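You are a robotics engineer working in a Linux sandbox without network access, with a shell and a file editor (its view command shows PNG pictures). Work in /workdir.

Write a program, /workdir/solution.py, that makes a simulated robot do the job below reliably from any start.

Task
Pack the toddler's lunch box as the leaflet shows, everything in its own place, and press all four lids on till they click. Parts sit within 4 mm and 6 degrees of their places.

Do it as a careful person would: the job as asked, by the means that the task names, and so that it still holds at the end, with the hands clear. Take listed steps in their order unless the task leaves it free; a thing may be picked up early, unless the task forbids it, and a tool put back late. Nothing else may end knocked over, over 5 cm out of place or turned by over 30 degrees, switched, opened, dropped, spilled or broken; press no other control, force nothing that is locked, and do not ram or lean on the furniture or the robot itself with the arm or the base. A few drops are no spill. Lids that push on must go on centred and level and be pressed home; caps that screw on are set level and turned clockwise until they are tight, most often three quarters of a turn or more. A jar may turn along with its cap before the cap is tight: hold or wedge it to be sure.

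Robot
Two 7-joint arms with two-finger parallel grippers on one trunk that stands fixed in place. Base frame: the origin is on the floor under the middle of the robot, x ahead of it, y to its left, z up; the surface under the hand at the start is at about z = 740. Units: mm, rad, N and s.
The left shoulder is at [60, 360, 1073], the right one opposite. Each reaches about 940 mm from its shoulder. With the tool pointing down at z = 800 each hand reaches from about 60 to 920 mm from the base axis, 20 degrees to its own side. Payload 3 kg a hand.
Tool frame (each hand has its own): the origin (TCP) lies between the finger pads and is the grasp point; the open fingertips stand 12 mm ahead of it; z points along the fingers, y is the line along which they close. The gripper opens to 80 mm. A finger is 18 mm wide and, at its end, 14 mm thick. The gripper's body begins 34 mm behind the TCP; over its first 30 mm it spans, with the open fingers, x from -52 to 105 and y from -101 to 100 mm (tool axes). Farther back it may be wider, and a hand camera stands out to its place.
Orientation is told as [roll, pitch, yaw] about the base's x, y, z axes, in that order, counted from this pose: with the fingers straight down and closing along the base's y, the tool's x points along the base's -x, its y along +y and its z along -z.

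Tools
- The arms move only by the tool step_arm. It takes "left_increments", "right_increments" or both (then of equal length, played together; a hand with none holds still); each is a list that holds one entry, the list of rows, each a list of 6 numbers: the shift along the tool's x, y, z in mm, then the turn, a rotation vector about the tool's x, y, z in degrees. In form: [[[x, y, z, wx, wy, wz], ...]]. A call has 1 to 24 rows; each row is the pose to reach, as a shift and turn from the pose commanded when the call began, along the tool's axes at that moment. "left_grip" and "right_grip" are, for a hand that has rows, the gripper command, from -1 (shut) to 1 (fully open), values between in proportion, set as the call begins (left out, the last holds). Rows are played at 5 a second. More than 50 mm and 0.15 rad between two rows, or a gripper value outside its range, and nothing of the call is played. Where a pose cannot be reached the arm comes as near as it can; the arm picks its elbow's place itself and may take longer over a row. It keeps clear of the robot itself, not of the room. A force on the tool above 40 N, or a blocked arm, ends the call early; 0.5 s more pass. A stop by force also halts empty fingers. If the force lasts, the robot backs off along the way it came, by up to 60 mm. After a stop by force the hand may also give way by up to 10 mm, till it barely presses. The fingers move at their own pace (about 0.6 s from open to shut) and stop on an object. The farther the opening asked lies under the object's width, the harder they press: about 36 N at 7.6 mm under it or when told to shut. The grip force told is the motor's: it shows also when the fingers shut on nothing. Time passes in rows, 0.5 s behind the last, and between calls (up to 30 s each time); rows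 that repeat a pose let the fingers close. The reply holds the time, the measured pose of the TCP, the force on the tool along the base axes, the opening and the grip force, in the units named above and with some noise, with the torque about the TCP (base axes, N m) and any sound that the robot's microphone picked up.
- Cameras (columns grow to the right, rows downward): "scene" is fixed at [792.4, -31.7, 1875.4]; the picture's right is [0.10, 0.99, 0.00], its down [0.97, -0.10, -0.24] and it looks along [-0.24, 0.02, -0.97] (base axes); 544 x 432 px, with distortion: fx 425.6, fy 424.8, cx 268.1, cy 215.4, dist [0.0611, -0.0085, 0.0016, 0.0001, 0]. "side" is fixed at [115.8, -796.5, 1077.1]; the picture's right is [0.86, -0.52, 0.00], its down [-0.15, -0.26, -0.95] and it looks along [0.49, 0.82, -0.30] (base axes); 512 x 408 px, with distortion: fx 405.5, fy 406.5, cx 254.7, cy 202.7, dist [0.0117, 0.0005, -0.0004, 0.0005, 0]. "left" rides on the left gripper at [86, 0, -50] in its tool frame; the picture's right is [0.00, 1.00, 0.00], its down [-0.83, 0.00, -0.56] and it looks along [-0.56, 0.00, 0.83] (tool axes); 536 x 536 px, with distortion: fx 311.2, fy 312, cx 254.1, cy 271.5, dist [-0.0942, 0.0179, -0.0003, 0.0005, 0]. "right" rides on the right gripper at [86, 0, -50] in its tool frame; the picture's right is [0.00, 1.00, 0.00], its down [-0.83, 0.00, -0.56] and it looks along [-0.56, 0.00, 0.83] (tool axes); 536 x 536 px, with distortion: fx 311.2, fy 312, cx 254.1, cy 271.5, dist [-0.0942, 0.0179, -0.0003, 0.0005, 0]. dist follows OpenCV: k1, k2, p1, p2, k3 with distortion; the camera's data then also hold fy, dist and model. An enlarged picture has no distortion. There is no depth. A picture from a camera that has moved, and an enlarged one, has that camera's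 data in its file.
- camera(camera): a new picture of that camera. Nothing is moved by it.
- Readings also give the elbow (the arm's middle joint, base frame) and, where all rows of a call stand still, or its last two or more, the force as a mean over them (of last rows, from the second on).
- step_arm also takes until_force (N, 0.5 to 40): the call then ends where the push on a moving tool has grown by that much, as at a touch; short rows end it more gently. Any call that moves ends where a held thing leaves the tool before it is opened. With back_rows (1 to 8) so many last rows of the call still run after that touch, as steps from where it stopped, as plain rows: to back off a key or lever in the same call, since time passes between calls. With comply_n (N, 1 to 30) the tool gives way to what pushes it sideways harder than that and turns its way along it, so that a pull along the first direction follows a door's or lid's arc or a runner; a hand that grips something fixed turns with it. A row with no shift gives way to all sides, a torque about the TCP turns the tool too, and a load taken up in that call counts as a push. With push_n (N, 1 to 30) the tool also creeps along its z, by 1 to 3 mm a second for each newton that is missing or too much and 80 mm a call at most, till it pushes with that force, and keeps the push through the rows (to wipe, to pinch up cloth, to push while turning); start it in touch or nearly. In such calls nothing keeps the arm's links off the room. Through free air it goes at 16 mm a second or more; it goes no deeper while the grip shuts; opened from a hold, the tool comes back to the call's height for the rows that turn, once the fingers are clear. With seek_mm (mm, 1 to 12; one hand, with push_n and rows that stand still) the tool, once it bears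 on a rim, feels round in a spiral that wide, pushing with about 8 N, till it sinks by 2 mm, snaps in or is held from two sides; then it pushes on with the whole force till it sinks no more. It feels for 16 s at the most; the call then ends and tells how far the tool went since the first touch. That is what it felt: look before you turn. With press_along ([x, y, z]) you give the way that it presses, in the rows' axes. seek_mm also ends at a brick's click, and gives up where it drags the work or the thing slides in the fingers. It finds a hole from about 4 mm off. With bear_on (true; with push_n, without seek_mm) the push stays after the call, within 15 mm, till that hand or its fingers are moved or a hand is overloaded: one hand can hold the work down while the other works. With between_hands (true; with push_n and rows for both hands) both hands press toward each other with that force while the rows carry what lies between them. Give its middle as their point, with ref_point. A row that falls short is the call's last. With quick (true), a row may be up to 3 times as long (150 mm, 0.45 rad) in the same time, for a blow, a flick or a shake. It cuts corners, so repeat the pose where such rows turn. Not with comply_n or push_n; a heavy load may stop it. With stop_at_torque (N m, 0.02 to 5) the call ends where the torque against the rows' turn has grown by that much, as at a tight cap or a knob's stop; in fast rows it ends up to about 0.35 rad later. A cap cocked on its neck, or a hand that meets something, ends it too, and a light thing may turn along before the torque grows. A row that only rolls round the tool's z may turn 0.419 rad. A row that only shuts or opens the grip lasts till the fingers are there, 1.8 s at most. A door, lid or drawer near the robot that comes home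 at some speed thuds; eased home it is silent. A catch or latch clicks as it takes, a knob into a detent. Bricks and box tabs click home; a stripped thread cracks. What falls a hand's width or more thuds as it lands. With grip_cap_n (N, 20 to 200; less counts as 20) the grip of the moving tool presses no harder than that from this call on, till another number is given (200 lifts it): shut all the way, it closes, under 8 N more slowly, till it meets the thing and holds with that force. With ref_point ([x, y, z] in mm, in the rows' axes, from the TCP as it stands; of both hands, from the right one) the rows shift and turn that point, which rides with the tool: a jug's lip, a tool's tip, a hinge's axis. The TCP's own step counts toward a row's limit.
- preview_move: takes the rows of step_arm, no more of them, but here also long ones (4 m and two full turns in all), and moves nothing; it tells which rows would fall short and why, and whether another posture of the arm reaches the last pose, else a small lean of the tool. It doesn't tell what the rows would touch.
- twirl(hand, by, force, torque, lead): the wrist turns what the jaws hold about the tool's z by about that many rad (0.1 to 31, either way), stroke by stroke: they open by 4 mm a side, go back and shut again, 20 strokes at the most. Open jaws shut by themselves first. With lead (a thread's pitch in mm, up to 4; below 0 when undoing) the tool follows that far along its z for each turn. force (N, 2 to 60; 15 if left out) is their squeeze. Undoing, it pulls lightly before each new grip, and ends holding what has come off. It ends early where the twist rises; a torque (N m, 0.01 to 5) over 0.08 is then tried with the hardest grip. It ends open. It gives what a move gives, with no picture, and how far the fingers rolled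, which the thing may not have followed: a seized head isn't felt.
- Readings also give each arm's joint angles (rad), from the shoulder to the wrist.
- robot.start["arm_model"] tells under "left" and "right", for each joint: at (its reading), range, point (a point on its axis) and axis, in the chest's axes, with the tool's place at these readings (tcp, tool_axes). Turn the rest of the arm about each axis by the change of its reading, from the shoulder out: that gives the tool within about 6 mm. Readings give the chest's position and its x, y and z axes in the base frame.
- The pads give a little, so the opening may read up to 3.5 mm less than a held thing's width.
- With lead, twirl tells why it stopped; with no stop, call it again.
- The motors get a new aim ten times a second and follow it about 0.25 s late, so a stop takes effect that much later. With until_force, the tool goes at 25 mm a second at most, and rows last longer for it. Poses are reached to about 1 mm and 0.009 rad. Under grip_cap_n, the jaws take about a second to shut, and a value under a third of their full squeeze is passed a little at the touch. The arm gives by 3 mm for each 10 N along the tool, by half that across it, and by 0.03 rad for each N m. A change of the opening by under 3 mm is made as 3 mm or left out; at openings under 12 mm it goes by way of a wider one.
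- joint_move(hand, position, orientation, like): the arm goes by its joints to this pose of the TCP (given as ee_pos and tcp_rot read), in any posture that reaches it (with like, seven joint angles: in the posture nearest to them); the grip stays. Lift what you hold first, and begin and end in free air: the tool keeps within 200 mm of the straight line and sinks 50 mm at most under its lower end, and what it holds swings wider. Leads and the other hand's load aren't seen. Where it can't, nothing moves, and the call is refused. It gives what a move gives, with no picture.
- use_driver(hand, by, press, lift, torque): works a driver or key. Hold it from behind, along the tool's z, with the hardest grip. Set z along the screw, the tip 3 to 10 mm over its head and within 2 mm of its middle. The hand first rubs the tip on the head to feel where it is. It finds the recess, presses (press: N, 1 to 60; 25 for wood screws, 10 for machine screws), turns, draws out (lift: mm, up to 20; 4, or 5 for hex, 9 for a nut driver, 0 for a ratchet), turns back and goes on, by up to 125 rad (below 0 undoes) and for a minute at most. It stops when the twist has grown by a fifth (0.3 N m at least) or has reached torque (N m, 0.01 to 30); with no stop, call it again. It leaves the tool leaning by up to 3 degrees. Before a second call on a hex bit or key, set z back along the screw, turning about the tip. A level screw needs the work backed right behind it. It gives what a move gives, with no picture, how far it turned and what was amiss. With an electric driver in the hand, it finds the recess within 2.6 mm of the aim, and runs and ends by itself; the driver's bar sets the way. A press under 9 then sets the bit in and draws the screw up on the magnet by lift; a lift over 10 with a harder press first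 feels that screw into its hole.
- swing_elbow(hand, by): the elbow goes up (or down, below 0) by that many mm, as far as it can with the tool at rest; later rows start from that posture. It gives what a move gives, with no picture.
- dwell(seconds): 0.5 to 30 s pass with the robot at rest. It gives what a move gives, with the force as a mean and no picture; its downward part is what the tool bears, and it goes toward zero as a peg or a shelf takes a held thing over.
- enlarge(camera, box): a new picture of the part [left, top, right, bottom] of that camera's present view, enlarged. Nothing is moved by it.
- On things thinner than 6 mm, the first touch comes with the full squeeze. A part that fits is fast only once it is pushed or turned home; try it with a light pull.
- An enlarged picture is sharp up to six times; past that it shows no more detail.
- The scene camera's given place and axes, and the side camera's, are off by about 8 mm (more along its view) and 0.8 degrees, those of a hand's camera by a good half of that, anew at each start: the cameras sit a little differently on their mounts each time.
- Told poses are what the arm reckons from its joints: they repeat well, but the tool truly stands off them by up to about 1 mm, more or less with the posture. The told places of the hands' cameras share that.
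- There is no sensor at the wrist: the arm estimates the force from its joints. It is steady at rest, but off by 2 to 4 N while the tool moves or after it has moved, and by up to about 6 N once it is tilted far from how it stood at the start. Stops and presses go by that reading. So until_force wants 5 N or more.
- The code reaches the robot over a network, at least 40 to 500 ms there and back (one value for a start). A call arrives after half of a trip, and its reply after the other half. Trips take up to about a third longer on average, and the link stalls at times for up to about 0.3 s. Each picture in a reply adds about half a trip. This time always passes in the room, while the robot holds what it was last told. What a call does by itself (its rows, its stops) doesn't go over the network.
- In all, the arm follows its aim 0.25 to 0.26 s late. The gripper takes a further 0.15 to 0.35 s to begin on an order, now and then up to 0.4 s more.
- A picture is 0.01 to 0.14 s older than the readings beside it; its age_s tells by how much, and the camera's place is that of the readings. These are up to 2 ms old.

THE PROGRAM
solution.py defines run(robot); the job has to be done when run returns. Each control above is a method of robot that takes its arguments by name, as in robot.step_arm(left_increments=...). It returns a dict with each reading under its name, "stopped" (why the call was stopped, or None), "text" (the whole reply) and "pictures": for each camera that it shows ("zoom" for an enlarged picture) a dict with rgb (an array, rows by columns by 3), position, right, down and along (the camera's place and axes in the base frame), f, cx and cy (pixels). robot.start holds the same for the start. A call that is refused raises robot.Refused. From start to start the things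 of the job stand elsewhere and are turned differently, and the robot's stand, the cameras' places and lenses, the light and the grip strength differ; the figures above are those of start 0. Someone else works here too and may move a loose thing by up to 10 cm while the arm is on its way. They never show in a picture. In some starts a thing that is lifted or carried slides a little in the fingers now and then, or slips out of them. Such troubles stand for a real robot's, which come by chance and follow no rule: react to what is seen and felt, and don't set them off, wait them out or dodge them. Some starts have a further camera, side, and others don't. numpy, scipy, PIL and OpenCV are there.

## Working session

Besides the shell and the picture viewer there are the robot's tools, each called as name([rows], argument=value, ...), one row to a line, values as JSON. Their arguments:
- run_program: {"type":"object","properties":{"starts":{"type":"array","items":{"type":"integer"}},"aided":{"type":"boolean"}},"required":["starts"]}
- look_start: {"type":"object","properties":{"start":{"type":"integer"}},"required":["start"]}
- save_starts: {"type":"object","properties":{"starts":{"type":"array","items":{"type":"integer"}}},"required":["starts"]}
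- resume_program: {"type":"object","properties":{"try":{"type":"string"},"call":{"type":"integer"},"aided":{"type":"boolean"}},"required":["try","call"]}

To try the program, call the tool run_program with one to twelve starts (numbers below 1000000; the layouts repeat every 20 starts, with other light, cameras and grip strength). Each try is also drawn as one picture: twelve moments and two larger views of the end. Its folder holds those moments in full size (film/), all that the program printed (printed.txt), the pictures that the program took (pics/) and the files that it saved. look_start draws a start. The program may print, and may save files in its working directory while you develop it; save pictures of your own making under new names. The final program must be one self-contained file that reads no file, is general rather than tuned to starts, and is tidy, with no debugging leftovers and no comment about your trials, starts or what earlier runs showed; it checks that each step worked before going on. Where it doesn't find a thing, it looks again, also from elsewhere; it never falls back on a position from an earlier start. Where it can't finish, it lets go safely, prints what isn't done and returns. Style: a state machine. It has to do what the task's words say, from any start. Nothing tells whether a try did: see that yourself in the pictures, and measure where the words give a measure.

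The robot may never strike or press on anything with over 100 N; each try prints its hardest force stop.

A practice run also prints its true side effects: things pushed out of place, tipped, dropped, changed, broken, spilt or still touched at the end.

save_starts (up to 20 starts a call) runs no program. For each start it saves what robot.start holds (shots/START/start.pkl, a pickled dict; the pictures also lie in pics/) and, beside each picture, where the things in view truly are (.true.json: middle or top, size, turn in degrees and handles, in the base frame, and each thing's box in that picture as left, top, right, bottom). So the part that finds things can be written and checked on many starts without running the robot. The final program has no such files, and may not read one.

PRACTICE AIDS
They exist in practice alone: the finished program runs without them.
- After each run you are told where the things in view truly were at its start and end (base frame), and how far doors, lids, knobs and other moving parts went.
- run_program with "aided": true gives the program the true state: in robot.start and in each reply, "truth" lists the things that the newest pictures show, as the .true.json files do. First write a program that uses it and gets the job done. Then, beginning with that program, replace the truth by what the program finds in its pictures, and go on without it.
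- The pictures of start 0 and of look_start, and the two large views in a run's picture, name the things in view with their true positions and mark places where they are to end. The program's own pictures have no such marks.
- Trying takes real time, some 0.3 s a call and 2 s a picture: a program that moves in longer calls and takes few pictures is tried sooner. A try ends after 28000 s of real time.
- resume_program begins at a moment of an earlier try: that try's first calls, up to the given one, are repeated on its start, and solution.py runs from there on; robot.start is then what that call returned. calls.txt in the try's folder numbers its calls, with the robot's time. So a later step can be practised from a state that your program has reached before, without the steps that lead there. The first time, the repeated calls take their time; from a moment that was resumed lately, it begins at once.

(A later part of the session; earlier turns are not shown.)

run_program(starts=[410,411,412,413,414,415,416,417,418,419], aided=false)

```text
start 410: the program ran to its end; ended at 1151 s after 604 calls; force stops 0; side effects: none; picture: runs/067_start410/film.png
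truly, at the start (base frame, mm): lunch box middle [695.0, -100.0, 768.0], turned -90.0 degrees; long divider middle [845.0, 200.0, 764.0], turned -84.0 degrees; short divider middle [773.0, 192.0, 764.0], turned -84.0 degrees; short divider middle [809.0, 196.0, 764.0], turned -84.0 degrees; purple snack pot middle [559.0, -361.0, 759.0], turned -166.0 degrees; green snack pot middle [653.0, -383.0, 759.0], turned 29.0 degrees; orange snack pot middle [572.0, -456.0, 759.0], turned 105.0 degrees; sandwich square middle [873.0, 17.0, 751.0], turned 150.0 degrees; rice cake middle [622.0, 298.0, 758.0], turned 161.0 degrees; sandwich square middle [665.0, 416.0, 751.0], turned 3.0 degrees; rice cake middle [625.0, 125.0, 758.0], turned 107.0 degrees; mini muffin middle [865.0, 364.0, 760.0], turned -106.0 degrees; ice pack middle [871.0, -143.0, 763.0], turned -83.0 degrees; chunky spoon middle [541.0, -37.0, 748.0], turned 83.0 degrees; chunky fork middle [546.0, -176.0, 748.0], turned -96.0 degrees; snack pot lid middle [540.0, -275.0, 745.0], turned -88.0 degrees
truly, at the end (base frame, mm): lunch box middle [662.0, -98.0, 768.0], turned -91.0 degrees; long divider middle [645.0, -84.0, 762.0], turned -91.0 degrees; short divider middle [644.0, -118.0, 762.0], turned -1.0 degrees; short divider middle [645.0, -49.0, 762.0], turned -1.0 degrees; purple snack pot middle [680.0, -14.0, 763.0], turned -139.0 degrees; green snack pot middle [680.0, -85.0, 763.0], turned 58.0 degrees; orange snack pot middle [678.0, -152.0, 763.0], turned 134.0 degrees; sandwich square middle [612.0, -14.0, 777.0], turned 90.0 degrees; rice cake middle [610.0, -153.0, 768.0], turned 40.0 degrees; sandwich square middle [612.0, -15.0, 755.0], turned -90.0 degrees; rice cake middle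 [611.0, -153.0, 752.0], turned 166.0 degrees; mini muffin middle [612.0, -84.0, 764.0], turned -94.0 degrees; ice pack middle [643.0, -201.0, 767.0], turned 180.0 degrees; chunky spoon middle [729.0, -41.0, 752.0], turned -91.0 degrees; chunky fork middle [727.0, -158.0, 752.0], turned -91.0 degrees; snack pot lid middle [680.0, -85.0, 781.0], turned -73.0 degrees
purple pot: it is not under the hand
ice pack: it did not come up with the hand
box lid: it does not go down into its place
The lunch box is packed and shut.

start 411: the program ran to its end; ended at 775 s after 418 calls; force stops 0; side effects: none; picture: runs/067_start411/film.png
truly, at the start (base frame, mm): lunch box middle [649.0, -92.0, 768.0], turned -90.0 degrees; long divider middle [827.0, 202.0, 764.0], turned -91.0 degrees; short divider middle [755.0, 203.0, 764.0], turned -91.0 degrees; short divider middle [791.0, 202.0, 764.0], turned -91.0 degrees; purple snack pot middle [546.0, -547.0, 759.0], turned 98.0 degrees; green snack pot middle [703.0, -273.0, 759.0], turned -24.0 degrees; orange snack pot middle [583.0, -262.0, 759.0], turned 112.0 degrees; sandwich square middle [484.0, 309.0, 757.0], turned -53.0 degrees; rice cake middle [492.0, 189.0, 756.0], turned -142.0 degrees; sandwich square middle [617.0, 384.0, 751.0], turned -129.0 degrees; rice cake middle [507.0, 108.0, 758.0], turned -90.0 degrees; mini muffin middle [648.0, 209.0, 770.0], turned -148.0 degrees; ice pack middle [821.0, -122.0, 763.0], turned -111.0 degrees; chunky spoon middle [481.0, -62.0, 748.0], turned 65.0 degrees; chunky fork middle [499.0, -217.0, 748.0], turned -95.0 degrees; snack pot lid middle [673.0, -444.0, 745.0], turned 169.0 degrees
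truly, at the end (base frame, mm): lunch box middle [653.0, -92.0, 768.0], turned -90.0 degrees; long divider middle [635.0, -77.0, 762.0], turned -90.0 degrees; short divider middle [635.0, -112.0, 762.0], turned -1.0 degrees; short divider middle [636.0, -43.0, 762.0], turned -1.0 degrees; purple snack pot middle [670.0, -7.0, 763.0], turned 143.0 degrees; green snack pot middle [669.0, -76.0, 763.0], turned -10.0 degrees; orange snack pot middle [668.0, -146.0, 763.0], turned 112.0 degrees; sandwich square middle [602.0, -7.0, 777.0], turned -90.0 degrees; rice cake middle [601.0, -147.0, 768.0], turned -155.0 degrees; sandwich square middle [602.0, -8.0, 755.0], turned 180.0 degrees; rice cake middle [601.0, -147.0, 752.0], turned -165.0 degrees; mini muffin middle [602.0, -77.0, 764.0], turned -118.0 degrees; ice pack middle [635.0, -194.0, 767.0], turned 180.0 degrees; chunky spoon middle [721.0, -35.0, 752.0], turned -90.0 degrees; chunky fork middle [718.0, -150.0, 752.0], turned -91.0 degrees; snack pot lid middle [670.0, -7.0, 782.0], turned -146.0 degrees
sandwich: it is not under the hand
The lunch box is packed and shut.

start 412: the program ran to its end; ended at 802 s after 425 calls; force stops 0; side effects: none; picture: runs/067_start412/film.png
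truly, at the start (base frame, mm): lunch box middle [619.0, 64.0, 768.0], turned -88.0 degrees; long divider middle [747.0, 359.0, 764.0], turned -81.0 degrees; short divider middle [676.0, 348.0, 764.0], turned -81.0 degrees; short divider middle [711.0, 354.0, 764.0], turned -81.0 degrees; purple snack pot middle [668.0, -231.0, 759.0], turned 160.0 degrees; green snack pot middle [441.0, -222.0, 759.0], turned 115.0 degrees; orange snack pot middle [780.0, -98.0, 759.0], turned -44.0 degrees; sandwich square middle [428.0, 156.0, 751.0], turned 104.0 degrees; rice cake middle [415.0, 394.0, 748.0], turned -171.0 degrees; sandwich square middle [581.0, 488.0, 758.0], turned -39.0 degrees; rice cake middle [468.0, 309.0, 758.0], turned -48.0 degrees; mini muffin middle [792.0, 125.0, 760.0], turned -173.0 degrees; ice pack middle [735.0, 50.0, 763.0], turned -90.0 degrees; chunky spoon middle [453.0, 79.0, 748.0], turned -11.0 degrees; chunky fork middle [491.0, -11.0, 748.0], turned -91.0 degrees; snack pot lid middle [463.0, -111.0, 745.0], turned -90.0 degrees
truly, at the end (base frame, mm): lunch box middle [581.0, 64.0, 768.0], turned -88.0 degrees; long divider middle [563.0, 78.0, 762.0], turned -88.0 degrees; short divider middle [563.0, 44.0, 762.0], turned 2.0 degrees; short divider middle [562.0, 113.0, 762.0], turned 2.0 degrees; purple snack pot middle [595.0, 149.0, 763.0], turned -168.0 degrees; green snack pot middle [598.0, 80.0, 763.0], turned 133.0 degrees; orange snack pot middle [599.0, 11.0, 763.0], turned -26.0 degrees; sandwich square middle [527.0, 147.0, 755.0], turned 91.0 degrees; rice cake middle [531.0, 9.0, 768.0], turned -155.0 degrees; sandwich square middle [528.0, 147.0, 777.0], turned -88.0 degrees; rice cake middle [531.0, 8.0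, 752.0], turned -17.0 degrees; mini muffin middle [530.0, 79.0, 764.0], turned -171.0 degrees; ice pack middle [566.0, -39.0, 767.0], turned 2.0 degrees; chunky spoon middle [646.0, 125.0, 752.0], turned -88.0 degrees; chunky fork middle [649.0, 8.0, 752.0], turned -88.0 degrees; snack pot lid middle [599.0, 12.0, 782.0], turned -90.0 degrees
The lunch box is packed and shut.

start 413: the program ran to its end; ended at 877 s after 450 calls; force stops 0; side effects: none; picture: runs/067_start413/film.png
truly, at the start (base frame, mm): lunch box middle [652.0, -42.0, 768.0], turned 96.0 degrees; long divider middle [796.0, 240.0, 764.0], turned -90.0 degrees; short divider middle [724.0, 240.0, 764.0], turned -90.0 degrees; short divider middle [760.0, 240.0, 764.0], turned -90.0 degrees; purple snack pot middle [649.0, -536.0, 759.0], turned -51.0 degrees; green snack pot middle [634.0, -435.0, 759.0], turned -86.0 degrees; orange snack pot middle [593.0, -220.0, 759.0], turned -71.0 degrees; sandwich square middle [464.0, 144.0, 751.0], turned 123.0 degrees; rice cake middle [474.0, 271.0, 748.0], turned -57.0 degrees; sandwich square middle [575.0, 365.0, 759.0], turned 22.0 degrees; rice cake middle [667.0, 467.0, 748.0], turned -82.0 degrees; mini muffin middle [866.0, 206.0, 760.0], turned 31.0 degrees; ice pack middle [851.0, 9.0, 763.0], turned 88.0 degrees; chunky spoon middle [495.0, -1.0, 748.0], turned -94.0 degrees; chunky fork middle [486.0, -129.0, 748.0], turned -146.0 degrees; snack pot lid middle [589.0, -320.0, 745.0], turned 0.0 degrees
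truly, at the end (base frame, mm): lunch box middle [652.0, -45.0, 768.0], turned 97.0 degrees; long divider middle [672.0, -58.0, 762.0], turned -84.0 degrees; short divider middle [668.0, -23.0, 762.0], turned 7.0 degrees; short divider middle [676.0, -92.0, 762.0], turned 7.0 degrees; purple snack pot middle [647.0, -129.0, 763.0], turned -14.0 degrees; green snack pot middle [640.0, -62.0, 763.0], turned -69.0 degrees; orange snack pot middle [631.0, 7.0, 763.0], turned -50.0 degrees; sandwich square middle [713.0, -123.0, 755.0], turned 97.0 degrees; rice cake middle [697.0, 15.0, 768.0], turned -36.0 degrees; sandwich square middle [714.0, -122.0, 777.0], turned -84.0 degrees; rice cake middle [696.0, 16.0, 752.0], turned -61.0 degrees; mini muffin middle [707.0, -54.0, 764.0], turned 38.0 degrees; ice pack middle [659.0, 59.0, 767.0], turned -174.0 degrees; chunky spoon middle [594.0, -113.0, 752.0], turned 97.0 degrees; chunky fork middle [580.0, 5.0, 752.0], turned 97.0 degrees; snack pot lid middle [647.0, -129.0, 782.0], turned 30.0 degrees
green pot: it is not under the hand
The lunch box is packed and shut.

start 414: the program ran to its end; ended at 1144 s after 618 calls; force stops 0; side effects: none; picture: runs/067_start414/film.png
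truly, at the start (base frame, mm): lunch box middle [695.0, 0.0, 768.0], turned -90.0 degrees; long divider middle [880.0, 234.0, 764.0], turned -95.0 degrees; short divider middle [808.0, 240.0, 764.0], turned -95.0 degrees; short divider middle [844.0, 237.0, 764.0], turned -95.0 degrees; purple snack pot middle [582.0, -520.0, 759.0], turned -142.0 degrees; green snack pot middle [680.0, -402.0, 759.0], turned 15.0 degrees; orange snack pot middle [880.0, -108.0, 759.0], turned -176.0 degrees; sandwich square middle [830.0, 442.0, 751.0], turned 31.0 degrees; rice cake middle [633.0, 194.0, 758.0], turned 57.0 degrees; sandwich square middle [585.0, 381.0, 761.0], turned -93.0 degrees; rice cake middle [535.0, 201.0, 753.0], turned 176.0 degrees; mini muffin middle [510.0, 295.0, 760.0], turned 73.0 degrees; ice pack middle [859.0, 40.0, 763.0], turned 27.0 degrees; chunky spoon middle [551.0, 87.0, 748.0], turned 90.0 degrees; chunky fork middle [567.0, -63.0, 748.0], turned -110.0 degrees; snack pot lid middle [590.0, -178.0, 745.0], turned -71.0 degrees
truly, at the end (base frame, mm): lunch box middle [698.0, -1.0, 768.0], turned -90.0 degrees; long divider middle [680.0, 14.0, 762.0], turned -90.0 degrees; short divider middle [680.0, -21.0, 762.0], turned 0.0 degrees; short divider middle [680.0, 48.0, 762.0], turned 0.0 degrees; purple snack pot middle [714.0, 82.0, 763.0], turned -98.0 degrees; green snack pot middle [712.0, 13.0, 763.0], turned 46.0 degrees; orange snack pot middle [712.0, -51.0, 763.0], turned -129.0 degrees; sandwich square middle [646.0, 82.0, 755.0], turned 0.0 degrees; rice cake middle [647.0, -56.0, 752.0], turned 102.0 degrees; sandwich square middle [646.0, 82.0, 777.0], turned -180.0 degrees; rice cake middle [646.0, -55.0, 768.0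], turned 146.0 degrees; mini muffin middle [647.0, 13.0, 764.0], turned 103.0 degrees; ice pack middle [640.0, 261.0, 809.0], turned 91.0 degrees; chunky spoon middle [763.0, 58.0, 752.0], turned -90.0 degrees; chunky fork middle [764.0, -59.0, 752.0], turned -90.0 degrees; snack pot lid middle [712.0, 13.0, 781.0], turned -56.0 degrees
ice pack: the right hand was stopped on its way: stopped in row 9 (right hand): the held thing left the tool; the commanded pose is now the measured one
ice pack: it no longer lies as it did
ice pack: there is none that a hand can take
ice pack: there is none that a hand can take
ice pack: there is none that a hand can take
ice pack: there is none that a hand can take
ice pack: there is none that a hand can take
ice pack: there is none that a hand can take
ice pack: there is none that a hand can take
ice pack: there is none that a hand can take
ice pack: there is none that a hand can take
Not done: ice pack, box lid

start 415: the program ran to its end; ended at 1028 s after 479 calls; force stops 0; side effects: none; picture: runs/067_start415/film.png
truly, at the start (base frame, mm): lunch box middle [604.0, -123.0, 768.0], turned -88.0 degrees; long divider middle [801.0, 188.0, 764.0], turned -87.0 degrees; short divider middle [729.0, 185.0, 764.0], turned -87.0 degrees; short divider middle [765.0, 187.0, 764.0], turned -87.0 degrees; purple snack pot middle [531.0, -322.0, 759.0], turned 168.0 degrees; green snack pot middle [546.0, -445.0, 759.0], turned -158.0 degrees; orange snack pot middle [761.0, -137.0, 759.0], turned 88.0 degrees; sandwich square middle [476.0, 130.0, 761.0], turned -161.0 degrees; rice cake middle [578.0, 51.0, 748.0], turned 176.0 degrees; sandwich square middle [583.0, 372.0, 757.0], turned 179.0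 degrees; rice cake middle [534.0, 245.0, 758.0], turned 132.0 degrees; mini muffin middle [425.0, 211.0, 760.0], turned 167.0 degrees; ice pack middle [753.0, 11.0, 763.0], turned 78.0 degrees; chunky spoon middle [444.0, -16.0, 748.0], turned 125.0 degrees; chunky fork middle [440.0, -173.0, 748.0], turned 65.0 degrees; snack pot lid middle [447.0, -303.0, 745.0], turned -91.0 degrees
truly, at the end (base frame, mm): lunch box middle [605.0, -125.0, 768.0], turned -88.0 degrees; long divider middle [587.0, -111.0, 762.0], turned -88.0 degrees; short divider middle [588.0, -145.0, 762.0], turned -178.0 degrees; short divider middle [586.0, -76.0, 762.0], turned 2.0 degrees; purple snack pot middle [619.0, -41.0, 763.0], turned -143.0 degrees; green snack pot middle [620.0, -110.0, 763.0], turned -112.0 degrees; orange snack pot middle [623.0, -179.0, 763.0], turned 89.0 degrees; sandwich square middle [553.0, -44.0, 755.0], turned -179.0 degrees; rice cake middle [556.0, -181.0, 752.0], turned 112.0 degrees; sandwich square middle [552.0, -42.0, 777.0], turned -178.0 degrees; rice cake middle [554.0, -180.0, 768.0], turned 40.0 degrees; mini muffin middle [554.0, -112.0, 764.0], turned 63.0 degrees; ice pack middle [590.0, -229.0, 767.0], turned 2.0 degrees; chunky spoon middle [671.0, -64.0, 752.0], turned -88.0 degrees; chunky fork middle [674.0, -182.0, 752.0], turned -89.0 degrees; snack pot lid middle [621.0, -109.0, 782.0], turned -71.0 degrees
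purple pot: the right hand was stopped on its way: stopped in row 5 (right hand): the held thing left the tool; the commanded pose is now the measured one
purple pot: it did not come up with the hand
purple pot: it did not come up with the hand
The lunch box is packed and shut.

start 416: the program ran to its end; ended at 1009 s after 565 calls; force stops 0; side effects: none; picture: runs/067_start416/film.png
truly, at the start (base frame, mm): lunch box middle [645.0, 6.0, 768.0], turned -88.0 degrees; long divider middle [786.0, 261.0, 764.0], turned -96.0 degrees; short divider middle [715.0, 269.0, 764.0], turned -96.0 degrees; short divider middle [750.0, 265.0, 764.0], turned -96.0 degrees; purple snack pot middle [596.0, -305.0, 759.0], turned -102.0 degrees; green snack pot middle [580.0, -506.0, 759.0], turned 153.0 degrees; orange snack pot middle [589.0, -166.0, 759.0], turned 63.0 degrees; sandwich square middle [637.0, 284.0, 761.0], turned 116.0 degrees; rice cake middle [540.0, 310.0, 758.0], turned -12.0 degrees; sandwich square middle [581.0, 397.0, 761.0], turned -88.0 degrees; rice cake middle [437.0, 282.0, 748.0], turned -52.0 degrees; mini muffin middle [529.0, 202.0, 770.0], turned 17.0 degrees; ice pack middle [785.0, -6.0, 763.0], turned -92.0 degrees; chunky spoon middle [487.0, 116.0, 748.0], turned -167.0 degrees; chunky fork middle [488.0, 21.0, 748.0], turned 122.0 degrees; snack pot lid middle [483.0, -106.0, 745.0], turned -97.0 degrees
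truly, at the end (base frame, mm): lunch box middle [646.0, 6.0, 768.0], turned -88.0 degrees; long divider middle [628.0, 20.0, 762.0], turned -88.0 degrees; short divider middle [630.0, -15.0, 762.0], turned 2.0 degrees; short divider middle [628.0, 54.0, 762.0], turned 2.0 degrees; purple snack pot middle [660.0, 90.0, 763.0], turned -70.0 degrees; green snack pot middle [662.0, 22.0, 763.0], turned -160.0 degrees; orange snack pot middle [664.0, -48.0, 763.0], turned 79.0 degrees; sandwich square middle [592.0, 88.0, 755.0], turned 92.0 degrees; rice cake middle [597.0, -50.0, 752.0], turned 5.0 degrees; sandwich square middle [592.0, 88.0, 777.0], turned -179.0 degrees; rice cake middle [596.0, -51.0, 768.0], turned -20.0 degrees; mini muffin middle [595.0, 20.0, 764.0], turned 49.0 degrees; ice pack middle [632.0, -97.0, 767.0], turned -178.0 degrees; chunky spoon middle [711.0, 67.0, 752.0], turned -88.0 degrees; chunky fork middle [714.0, -51.0, 752.0], turned -88.0 degrees; snack pot lid middle [660.0, 90.0, 782.0], turned -68.0 degrees
short divider: it did not come up with the hand
box lid: the right hand was stopped on its way: stopped in row 7 (right hand): the held thing left the tool; the commanded pose is now the measured one
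box lid: there is none that a hand can take
box lid: there is none that a hand can take
box lid: there is none that a hand can take
box lid: there is none that a hand can take
box lid: there is none that a hand can take
box lid: there is none that a hand can take
box lid: there is none that a hand can take
box lid: there is none that a hand can take
box lid: there is none that a hand can take
box lid: there is none that a hand can take
Not done: box lid

start 417: the program ran to its end; ended at 802 s after 447 calls; force stops 0; side effects: none; picture: runs/067_start417/film.png
truly, at the start (base frame, mm): lunch box middle [595.0, -50.0, 768.0], turned -90.0 degrees; long divider middle [754.0, 266.0, 764.0], turned -82.0 degrees; short divider middle [683.0, 256.0, 764.0], turned -82.0 degrees; short divider middle [718.0, 261.0, 764.0], turned -82.0 degrees; purple snack pot middle [535.0, -345.0, 759.0], turned -110.0 degrees; green snack pot middle [526.0, -443.0, 759.0], turned 45.0 degrees; orange snack pot middle [549.0, -248.0, 759.0], turned -76.0 degrees; sandwich square middle [743.0, 425.0, 751.0], turned 68.0 degrees; rice cake middle [475.0, 239.0, 758.0], turned -70.0 degrees; sandwich square middle [476.0, 406.0, 758.0], turned -15.0 degrees; rice cake middle [459.0, 141.0, 754.0], turned 1.0 degrees; mini muffin middle [583.0, 156.0, 770.0], turned 105.0 degrees; ice pack middle [761.0, 80.0, 763.0], turned -149.0 degrees; chunky spoon middle [436.0, 29.0, 748.0], turned -100.0 degrees; chunky fork middle [437.0, -72.0, 748.0], turned 172.0 degrees; snack pot lid middle [450.0, -184.0, 745.0], turned -68.0 degrees
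truly, at the end (base frame, mm): lunch box middle [596.0, -50.0, 768.0], turned -90.0 degrees; long divider middle [579.0, -35.0, 762.0], turned -90.0 degrees; short divider middle [578.0, -70.0, 762.0], turned 0.0 degrees; short divider middle [578.0, -1.0, 762.0], turned 0.0 degrees; purple snack pot middle [612.0, 34.0, 763.0], turned -80.0 degrees; green snack pot middle [612.0, -36.0, 763.0], turned 90.0 degrees; orange snack pot middle [613.0, -103.0, 763.0], turned -61.0 degrees; sandwich square middle [545.0, 33.0, 755.0], turned 0.0 degrees; rice cake middle [544.0, -104.0, 752.0], turned -39.0 degrees; sandwich square middle [545.0, 35.0, 777.0], turned 0.0 degrees; rice cake middle [545.0, -105.0, 768.0], turned 9.0 degrees; mini muffin middle [546.0, -36.0, 764.0], turned 136.0 degrees; ice pack middle [578.0, -152.0, 767.0], turned 0.0 degrees; chunky spoon middle [663.0, 10.0, 752.0], turned -90.0 degrees; chunky fork middle [663.0, -109.0, 752.0], turned -90.0 degrees; snack pot lid middle [613.0, -103.0, 781.0], turned -53.0 degrees
The lunch box is packed and shut.

start 418: the program ran to its end; ended at 824 s after 436 calls; force stops 0; side effects: none; picture: runs/067_start418/film.png
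truly, at the start (base frame, mm): lunch box middle [685.0, -11.0, 768.0], turned -87.0 degrees; long divider middle [850.0, 298.0, 764.0], turned -91.0 degrees; short divider middle [778.0, 300.0, 764.0], turned -91.0 degrees; short divider middle [814.0, 299.0, 764.0], turned -91.0 degrees; purple snack pot middle [724.0, -193.0, 759.0], turned 63.0 degrees; green snack pot middle [613.0, -459.0, 759.0], turned 19.0 degrees; orange snack pot middle [839.0, -191.0, 759.0], turned 159.0 degrees; sandwich square middle [568.0, 495.0, 751.0], turned 117.0 degrees; rice cake middle [675.0, 229.0, 758.0], turned 162.0 degrees; sandwich square middle [799.0, 501.0, 751.0], turned 124.0 degrees; rice cake middle [708.0, 349.0, 758.0], turned 134.0 degrees; mini muffin middle [938.0, 281.0, 760.0], turned 136.0 degrees; ice pack middle [847.0, 122.0, 763.0], turned -110.0 degrees; chunky spoon middle [556.0, 79.0, 748.0], turned -80.0 degrees; chunky fork middle [532.0, -67.0, 748.0], turned -65.0 degrees; snack pot lid middle [696.0, -282.0, 745.0], turned -84.0 degrees
truly, at the end (base frame, mm): lunch box middle [688.0, -8.0, 768.0], turned -87.0 degrees; long divider middle [669.0, 5.0, 762.0], turned -87.0 degrees; short divider middle [671.0, -29.0, 762.0], turned 3.0 degrees; short divider middle [668.0, 40.0, 762.0], turned 3.0 degrees; purple snack pot middle [701.0, 77.0, 763.0], turned 81.0 degrees; green snack pot middle [704.0, 7.0, 763.0], turned 67.0 degrees; orange snack pot middle [707.0, -61.0, 763.0], turned 163.0 degrees; sandwich square middle [633.0, 72.0, 777.0], turned 93.0 degrees; rice cake middle [641.0, -64.0, 768.0], turned -150.0 degrees; sandwich square middle [633.0, 72.0, 755.0], turned 93.0 degrees; rice cake middle [639.0, -65.0, 752.0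], turned 166.0 degrees; mini muffin middle [637.0, 4.0, 764.0], turned -40.0 degrees; ice pack middle [676.0, -113.0, 767.0], turned 3.0 degrees; chunky spoon middle [753.0, 55.0, 752.0], turned -87.0 degrees; chunky fork middle [756.0, -63.0, 752.0], turned -88.0 degrees; snack pot lid middle [701.0, 77.0, 781.0], turned -55.0 degrees
The lunch box is packed and shut.

start 419: the program ran to its end; ended at 892 s after 484 calls; force stops 0; side effects: none; picture: runs/067_start419/film.png
truly, at the start (base frame, mm): lunch box middle [595.0, -150.0, 768.0], turned -90.0 degrees; long divider middle [746.0, 140.0, 764.0], turned -90.0 degrees; short divider middle [674.0, 140.0, 764.0], turned -90.0 degrees; short divider middle [710.0, 140.0, 764.0], turned -90.0 degrees; purple snack pot middle [579.0, -541.0, 759.0], turned 129.0 degrees; green snack pot middle [466.0, -569.0, 759.0], turned -62.0 degrees; orange snack pot middle [526.0, -330.0, 759.0], turned -22.0 degrees; sandwich square middle [521.0, 23.0, 761.0], turned -177.0 degrees; rice cake middle [510.0, 319.0, 748.0], turned 31.0 degrees; sandwich square middle [630.0, 294.0, 756.0], turned 28.0 degrees; rice cake middle [395.0, 101.0, 748.0], turned 62.0 degrees; mini muffin middle [854.0, 239.0, 760.0], turned -93.0 degrees; ice pack middle [735.0, -111.0, 763.0], turned -105.0 degrees; chunky spoon middle [441.0, -66.0, 748.0], turned 63.0 degrees; chunky fork middle [434.0, -210.0, 748.0], turned 2.0 degrees; snack pot lid middle [432.0, -322.0, 745.0], turned 28.0 degrees
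truly, at the end (base frame, mm): lunch box middle [599.0, -149.0, 768.0], turned -90.0 degrees; long divider middle [582.0, -134.0, 762.0], turned -90.0 degrees; short divider middle [581.0, -169.0, 762.0], turned 180.0 degrees; short divider middle [581.0, -100.0, 762.0], turned 0.0 degrees; purple snack pot middle [615.0, -65.0, 763.0], turned 174.0 degrees; green snack pot middle [615.0, -135.0, 763.0], turned -17.0 degrees; orange snack pot middle [616.0, -202.0, 763.0], turned -7.0 degrees; sandwich square middle [548.0, -65.0, 755.0], turned -180.0 degrees; rice cake middle [547.0, -204.0, 768.0], turned -87.0 degrees; sandwich square middle [548.0, -65.0, 777.0], turned 0.0 degrees; rice cake middle [547.0, -204.0, 752.0], turned -30.0 degrees; mini muffin middle [547.0, -135.0, 764.0], turned 147.0 degrees; ice pack middle [581.0, -253.0, 767.0], turned 180.0 degrees; chunky spoon middle [667.0, -89.0, 752.0], turned -90.0 degrees; chunky fork middle [666.0, -207.0, 752.0], turned -90.0 degrees; snack pot lid middle [615.0, -65.0, 781.0], turned 58.0 degrees
rice cake: its place is out of reach
rice cake: its place is out of reach
rice cake: its place is out of reach
The lunch box is packed and shut.
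```

```bash
cd /workdir; cat > mp.py <<'E'
"""mp.py RUNDIR first count [step]: montage of the program's pictures, by index (negative from the end)"""
import sys,glob
from PIL import Image,ImageDraw
d='/workdir/runs/'+sys.argv[1]; F=[f for f in sorted(glob.glob(d+'/pics/*.png')) if '/000_' not in f]
if sys.argv[2]=='n': F=[f for f in F if int(f.split('/')[-1][:3]) in map(int,sys.argv[3:])]
else: F=F[int(sys.argv[2])::int(sys.argv[4]) if len(sys.argv)>4 else 1][:int(sys.argv[3])]
c=min(4,len(F)); S=400
W=Image.new('RGB',(S*c,S*((len(F)+c-1)//c)))
for i,f in enumerate(F):
    im=Image.open(f).resize((S,S)); ImageDraw.Draw(im).text((5,5),f.split('/')[-1],fill='red'); W.paste(im,(S*(i%c),S*(i//c)))
W.save('/workdir/a.png')
E
ls runs/067_start416/pics/*.png | sed 's/.*\///;s/.png//' | tail -80 | tr '\n' ' '; echo; sed -n '410,470p' runs/067_start416/calls.txt | tr '\n' ';'; echo;  ls runs/067_start414/pics/*.png | sed 's/.*\///;s/.png//' | tail -100 | tr '\n' ' '; echo; sed -n '385,470p' runs/067_start414/calls.txt | tr '\n' ';'
```

```text
366_left 374_left 376_left 378_left 387_left 395_left 398_right 400_right 408_right 416_right 418_right 426_right 428_right 430_right 432_right 438_right 447_right 449_right 451_right 453_right 459_right 468_right 470_right 472_right 474_right 485_right 487_right 490_right 494_left 496_left 498_left 500_left 504_right 506_right 508_right 510_right 512_right 515_right 517_right 521_left 523_left 525_left 527_left 530_right 532_right 534_right 536_right 539_right 541_right 543_right 546_left 548_left 550_left 552_left 556_right 558_right 560_right 562_right 565_right 567_right 571_right 574_left 576_left 578_left 580_left 583_right 585_right 587_right 590_right 592_right 594_right 596_right 599_left 601_left 603_left 605_left 609_right 611_right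 613_right 615_right 
410 715.0 s step_arm;411 716.7 s step_arm;412 719.1 s step_arm;413 723.3 s step_arm;414 723.4 s camera;415 724.4 s step_arm;416 725.4 s step_arm;417 728.7 s step_arm;418 730.1 s step_arm;419 731.6 s step_arm;420 733.2 s step_arm;421 736.4 s step_arm;422 736.5 s camera;423 740.7 s step_arm;424 740.8 s camera;425 744.8 s step_arm;426 744.8 s camera;427 747.1 s step_arm;428 747.1 s camera;429 748.1 s step_arm;430 749.9 s step_arm;431 751.5 s step_arm;432 753.9 s step_arm;433 755.7 s step_arm;434 756.8 s dwell;435 757.8 s dwell;436 758.9 s dwell;437 760.0 s dwell;438 765.4 s step_arm;439 765.4 s camera;440 769.5 s step_arm;441 769.5 s camera;442 773.5 s step_arm;443 773.6 s camera;444 780.5 s step_arm;445 781.3 s step_arm;446 783.7 s step_arm;447 783.7 s camera;448 786.8 s step_arm;449 786.8 s camera;450 790.1 s step_arm;451 790.2 s camera;452 793.2 s step_arm;453 793.2 s camera;454 796.7 s step_arm;455 797.9 s joint_move;456 800.3 s step_arm;457 800.3 s camera;458 803.4 s step_arm;459 803.4 s camera;460 806.6 s step_arm;461 806.7 s camera;462 809.7 s step_arm;463 809.8 s camera;464 813.7 s step_arm;465 813.8 s camera;466 817.8 s step_arm;467 817.9 s camera;468 821.9 s step_arm;469 822.0 s camera;470 829.0 s step_arm;
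407_left 415_left 423_left 425_left 430_right 432_right 443_right 445_right 447_right 452_left 454_left 461_left 470_left 473_left 475_left 477_left 479_left 481_left 483_left 485_left 488_right 491_right 493_right 495_right 498_left 500_left 502_left 504_left 506_left 508_left 510_left 514_right 516_right 518_right 520_right 523_left 525_left 527_left 529_left 532_right 534_right 536_right 538_right 542_left 544_left 546_left 548_left 550_left 552_left 554_left 557_right 559_right 561_right 563_right 568_left 570_left 572_left 574_left 577_right 579_right 581_right 583_right 586_left 588_left 590_left 592_left 595_left 597_left 599_left 602_right 604_right 606_right 608_right 611_left 613_left 615_left 617_left 620_right 622_right 624_right 627_right 631_left 633_left 635_left 637_left 639_left 641_left 643_left 646_right 648_right 650_right 652_right 655_left 658_left 660_left 662_left 665_right 667_right 669_right 671_right 
385 692.9 s camera;386 694.6 s step_arm;387 694.7 s camera;388 695.8 s step_arm;389 697.6 s step_arm;390 699.6 s step_arm;391 702.1 s step_arm;392 704.7 s step_arm;393 705.8 s dwell;394 706.9 s dwell;395 708.0 s dwell;396 709.0 s dwell;397 712.6 s step_arm;398 712.7 s camera;399 716.8 s step_arm;400 716.9 s camera;401 720.9 s step_arm;402 721.0 s camera;403 733.9 s step_arm;404 734.8 s step_arm;405 740.2 s step_arm;406 740.3 s camera;407 741.9 s step_arm;408 741.9 s camera;409 743.0 s step_arm;410 745.8 s step_arm;411 747.8 s step_arm;412 750.0 s step_arm;413 755.5 s step_arm;414 756.3 s step_arm;415 756.4 s camera;416 757.4 s step_arm;417 758.4 s step_arm;418 762.0 s step_arm;419 763.6 s step_arm;420 765.7 s step_arm;421 767.3 s step_arm;422 772.7 s step_arm;423 772.8 s camera;424 778.7 s step_arm;425 780.0 s step_arm;426 780.1 s camera;427 784.2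 s step_arm;428 784.2 s camera;429 788.4 s step_arm;430 788.4 s camera;431 795.0 s step_arm;432 795.0 s camera;433 798.1 s step_arm;434 798.2 s camera;435 801.5 s step_arm;436 801.5 s camera;437 804.4 s step_arm;438 804.5 s camera;439 807.9 s step_arm;440 810.5 s step_arm;441 810.6 s camera;442 813.7 s step_arm;443 813.8 s camera;444 817.0 s step_arm;445 817.1 s camera;446 820.0 s step_arm;447 820.1 s camera;448 824.1 s step_arm;449 827.5 s step_arm;450 827.6 s camera;451 831.6 s step_arm;452 831.7 s camera;453 835.8 s step_arm;454 835.9 s camera;455 842.7 s step_arm;456 842.8 s camera;457 845.8 s step_arm;458 845.9 s camera;459 849.1 s step_arm;460 849.2 s camera;461 852.3 s step_arm;462 852.3 s camera;463 855.8 s step_arm;464 858.2 s step_arm;465 858.3 s camera;466 861.3 s step_arm;467 861.5 s camera;468 864.8 s step_arm;469 864.8 s camera;470 867.9 s step_arm;
```

View /workdir/runs/067_start416/film.png

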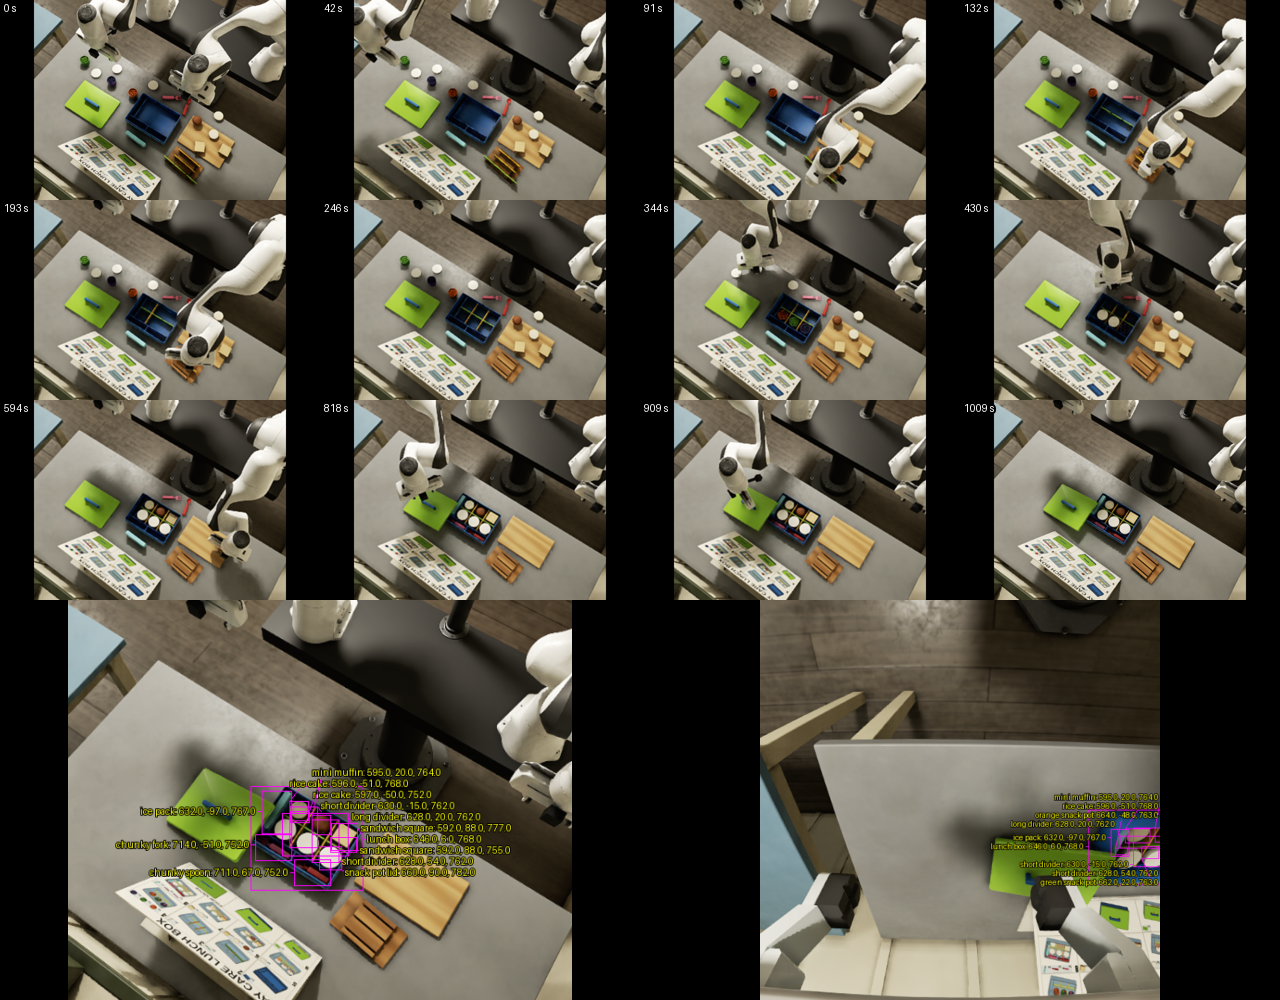

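```bash
cd /workdir; python mp.py 067_start416 n 468 470 472 474 485 487 490 504; cp a.png b.png; python mp.py 067_start414 n 443 445 447 452 454 461 470 473 475 477 479 481
```

```text
(no output)
```

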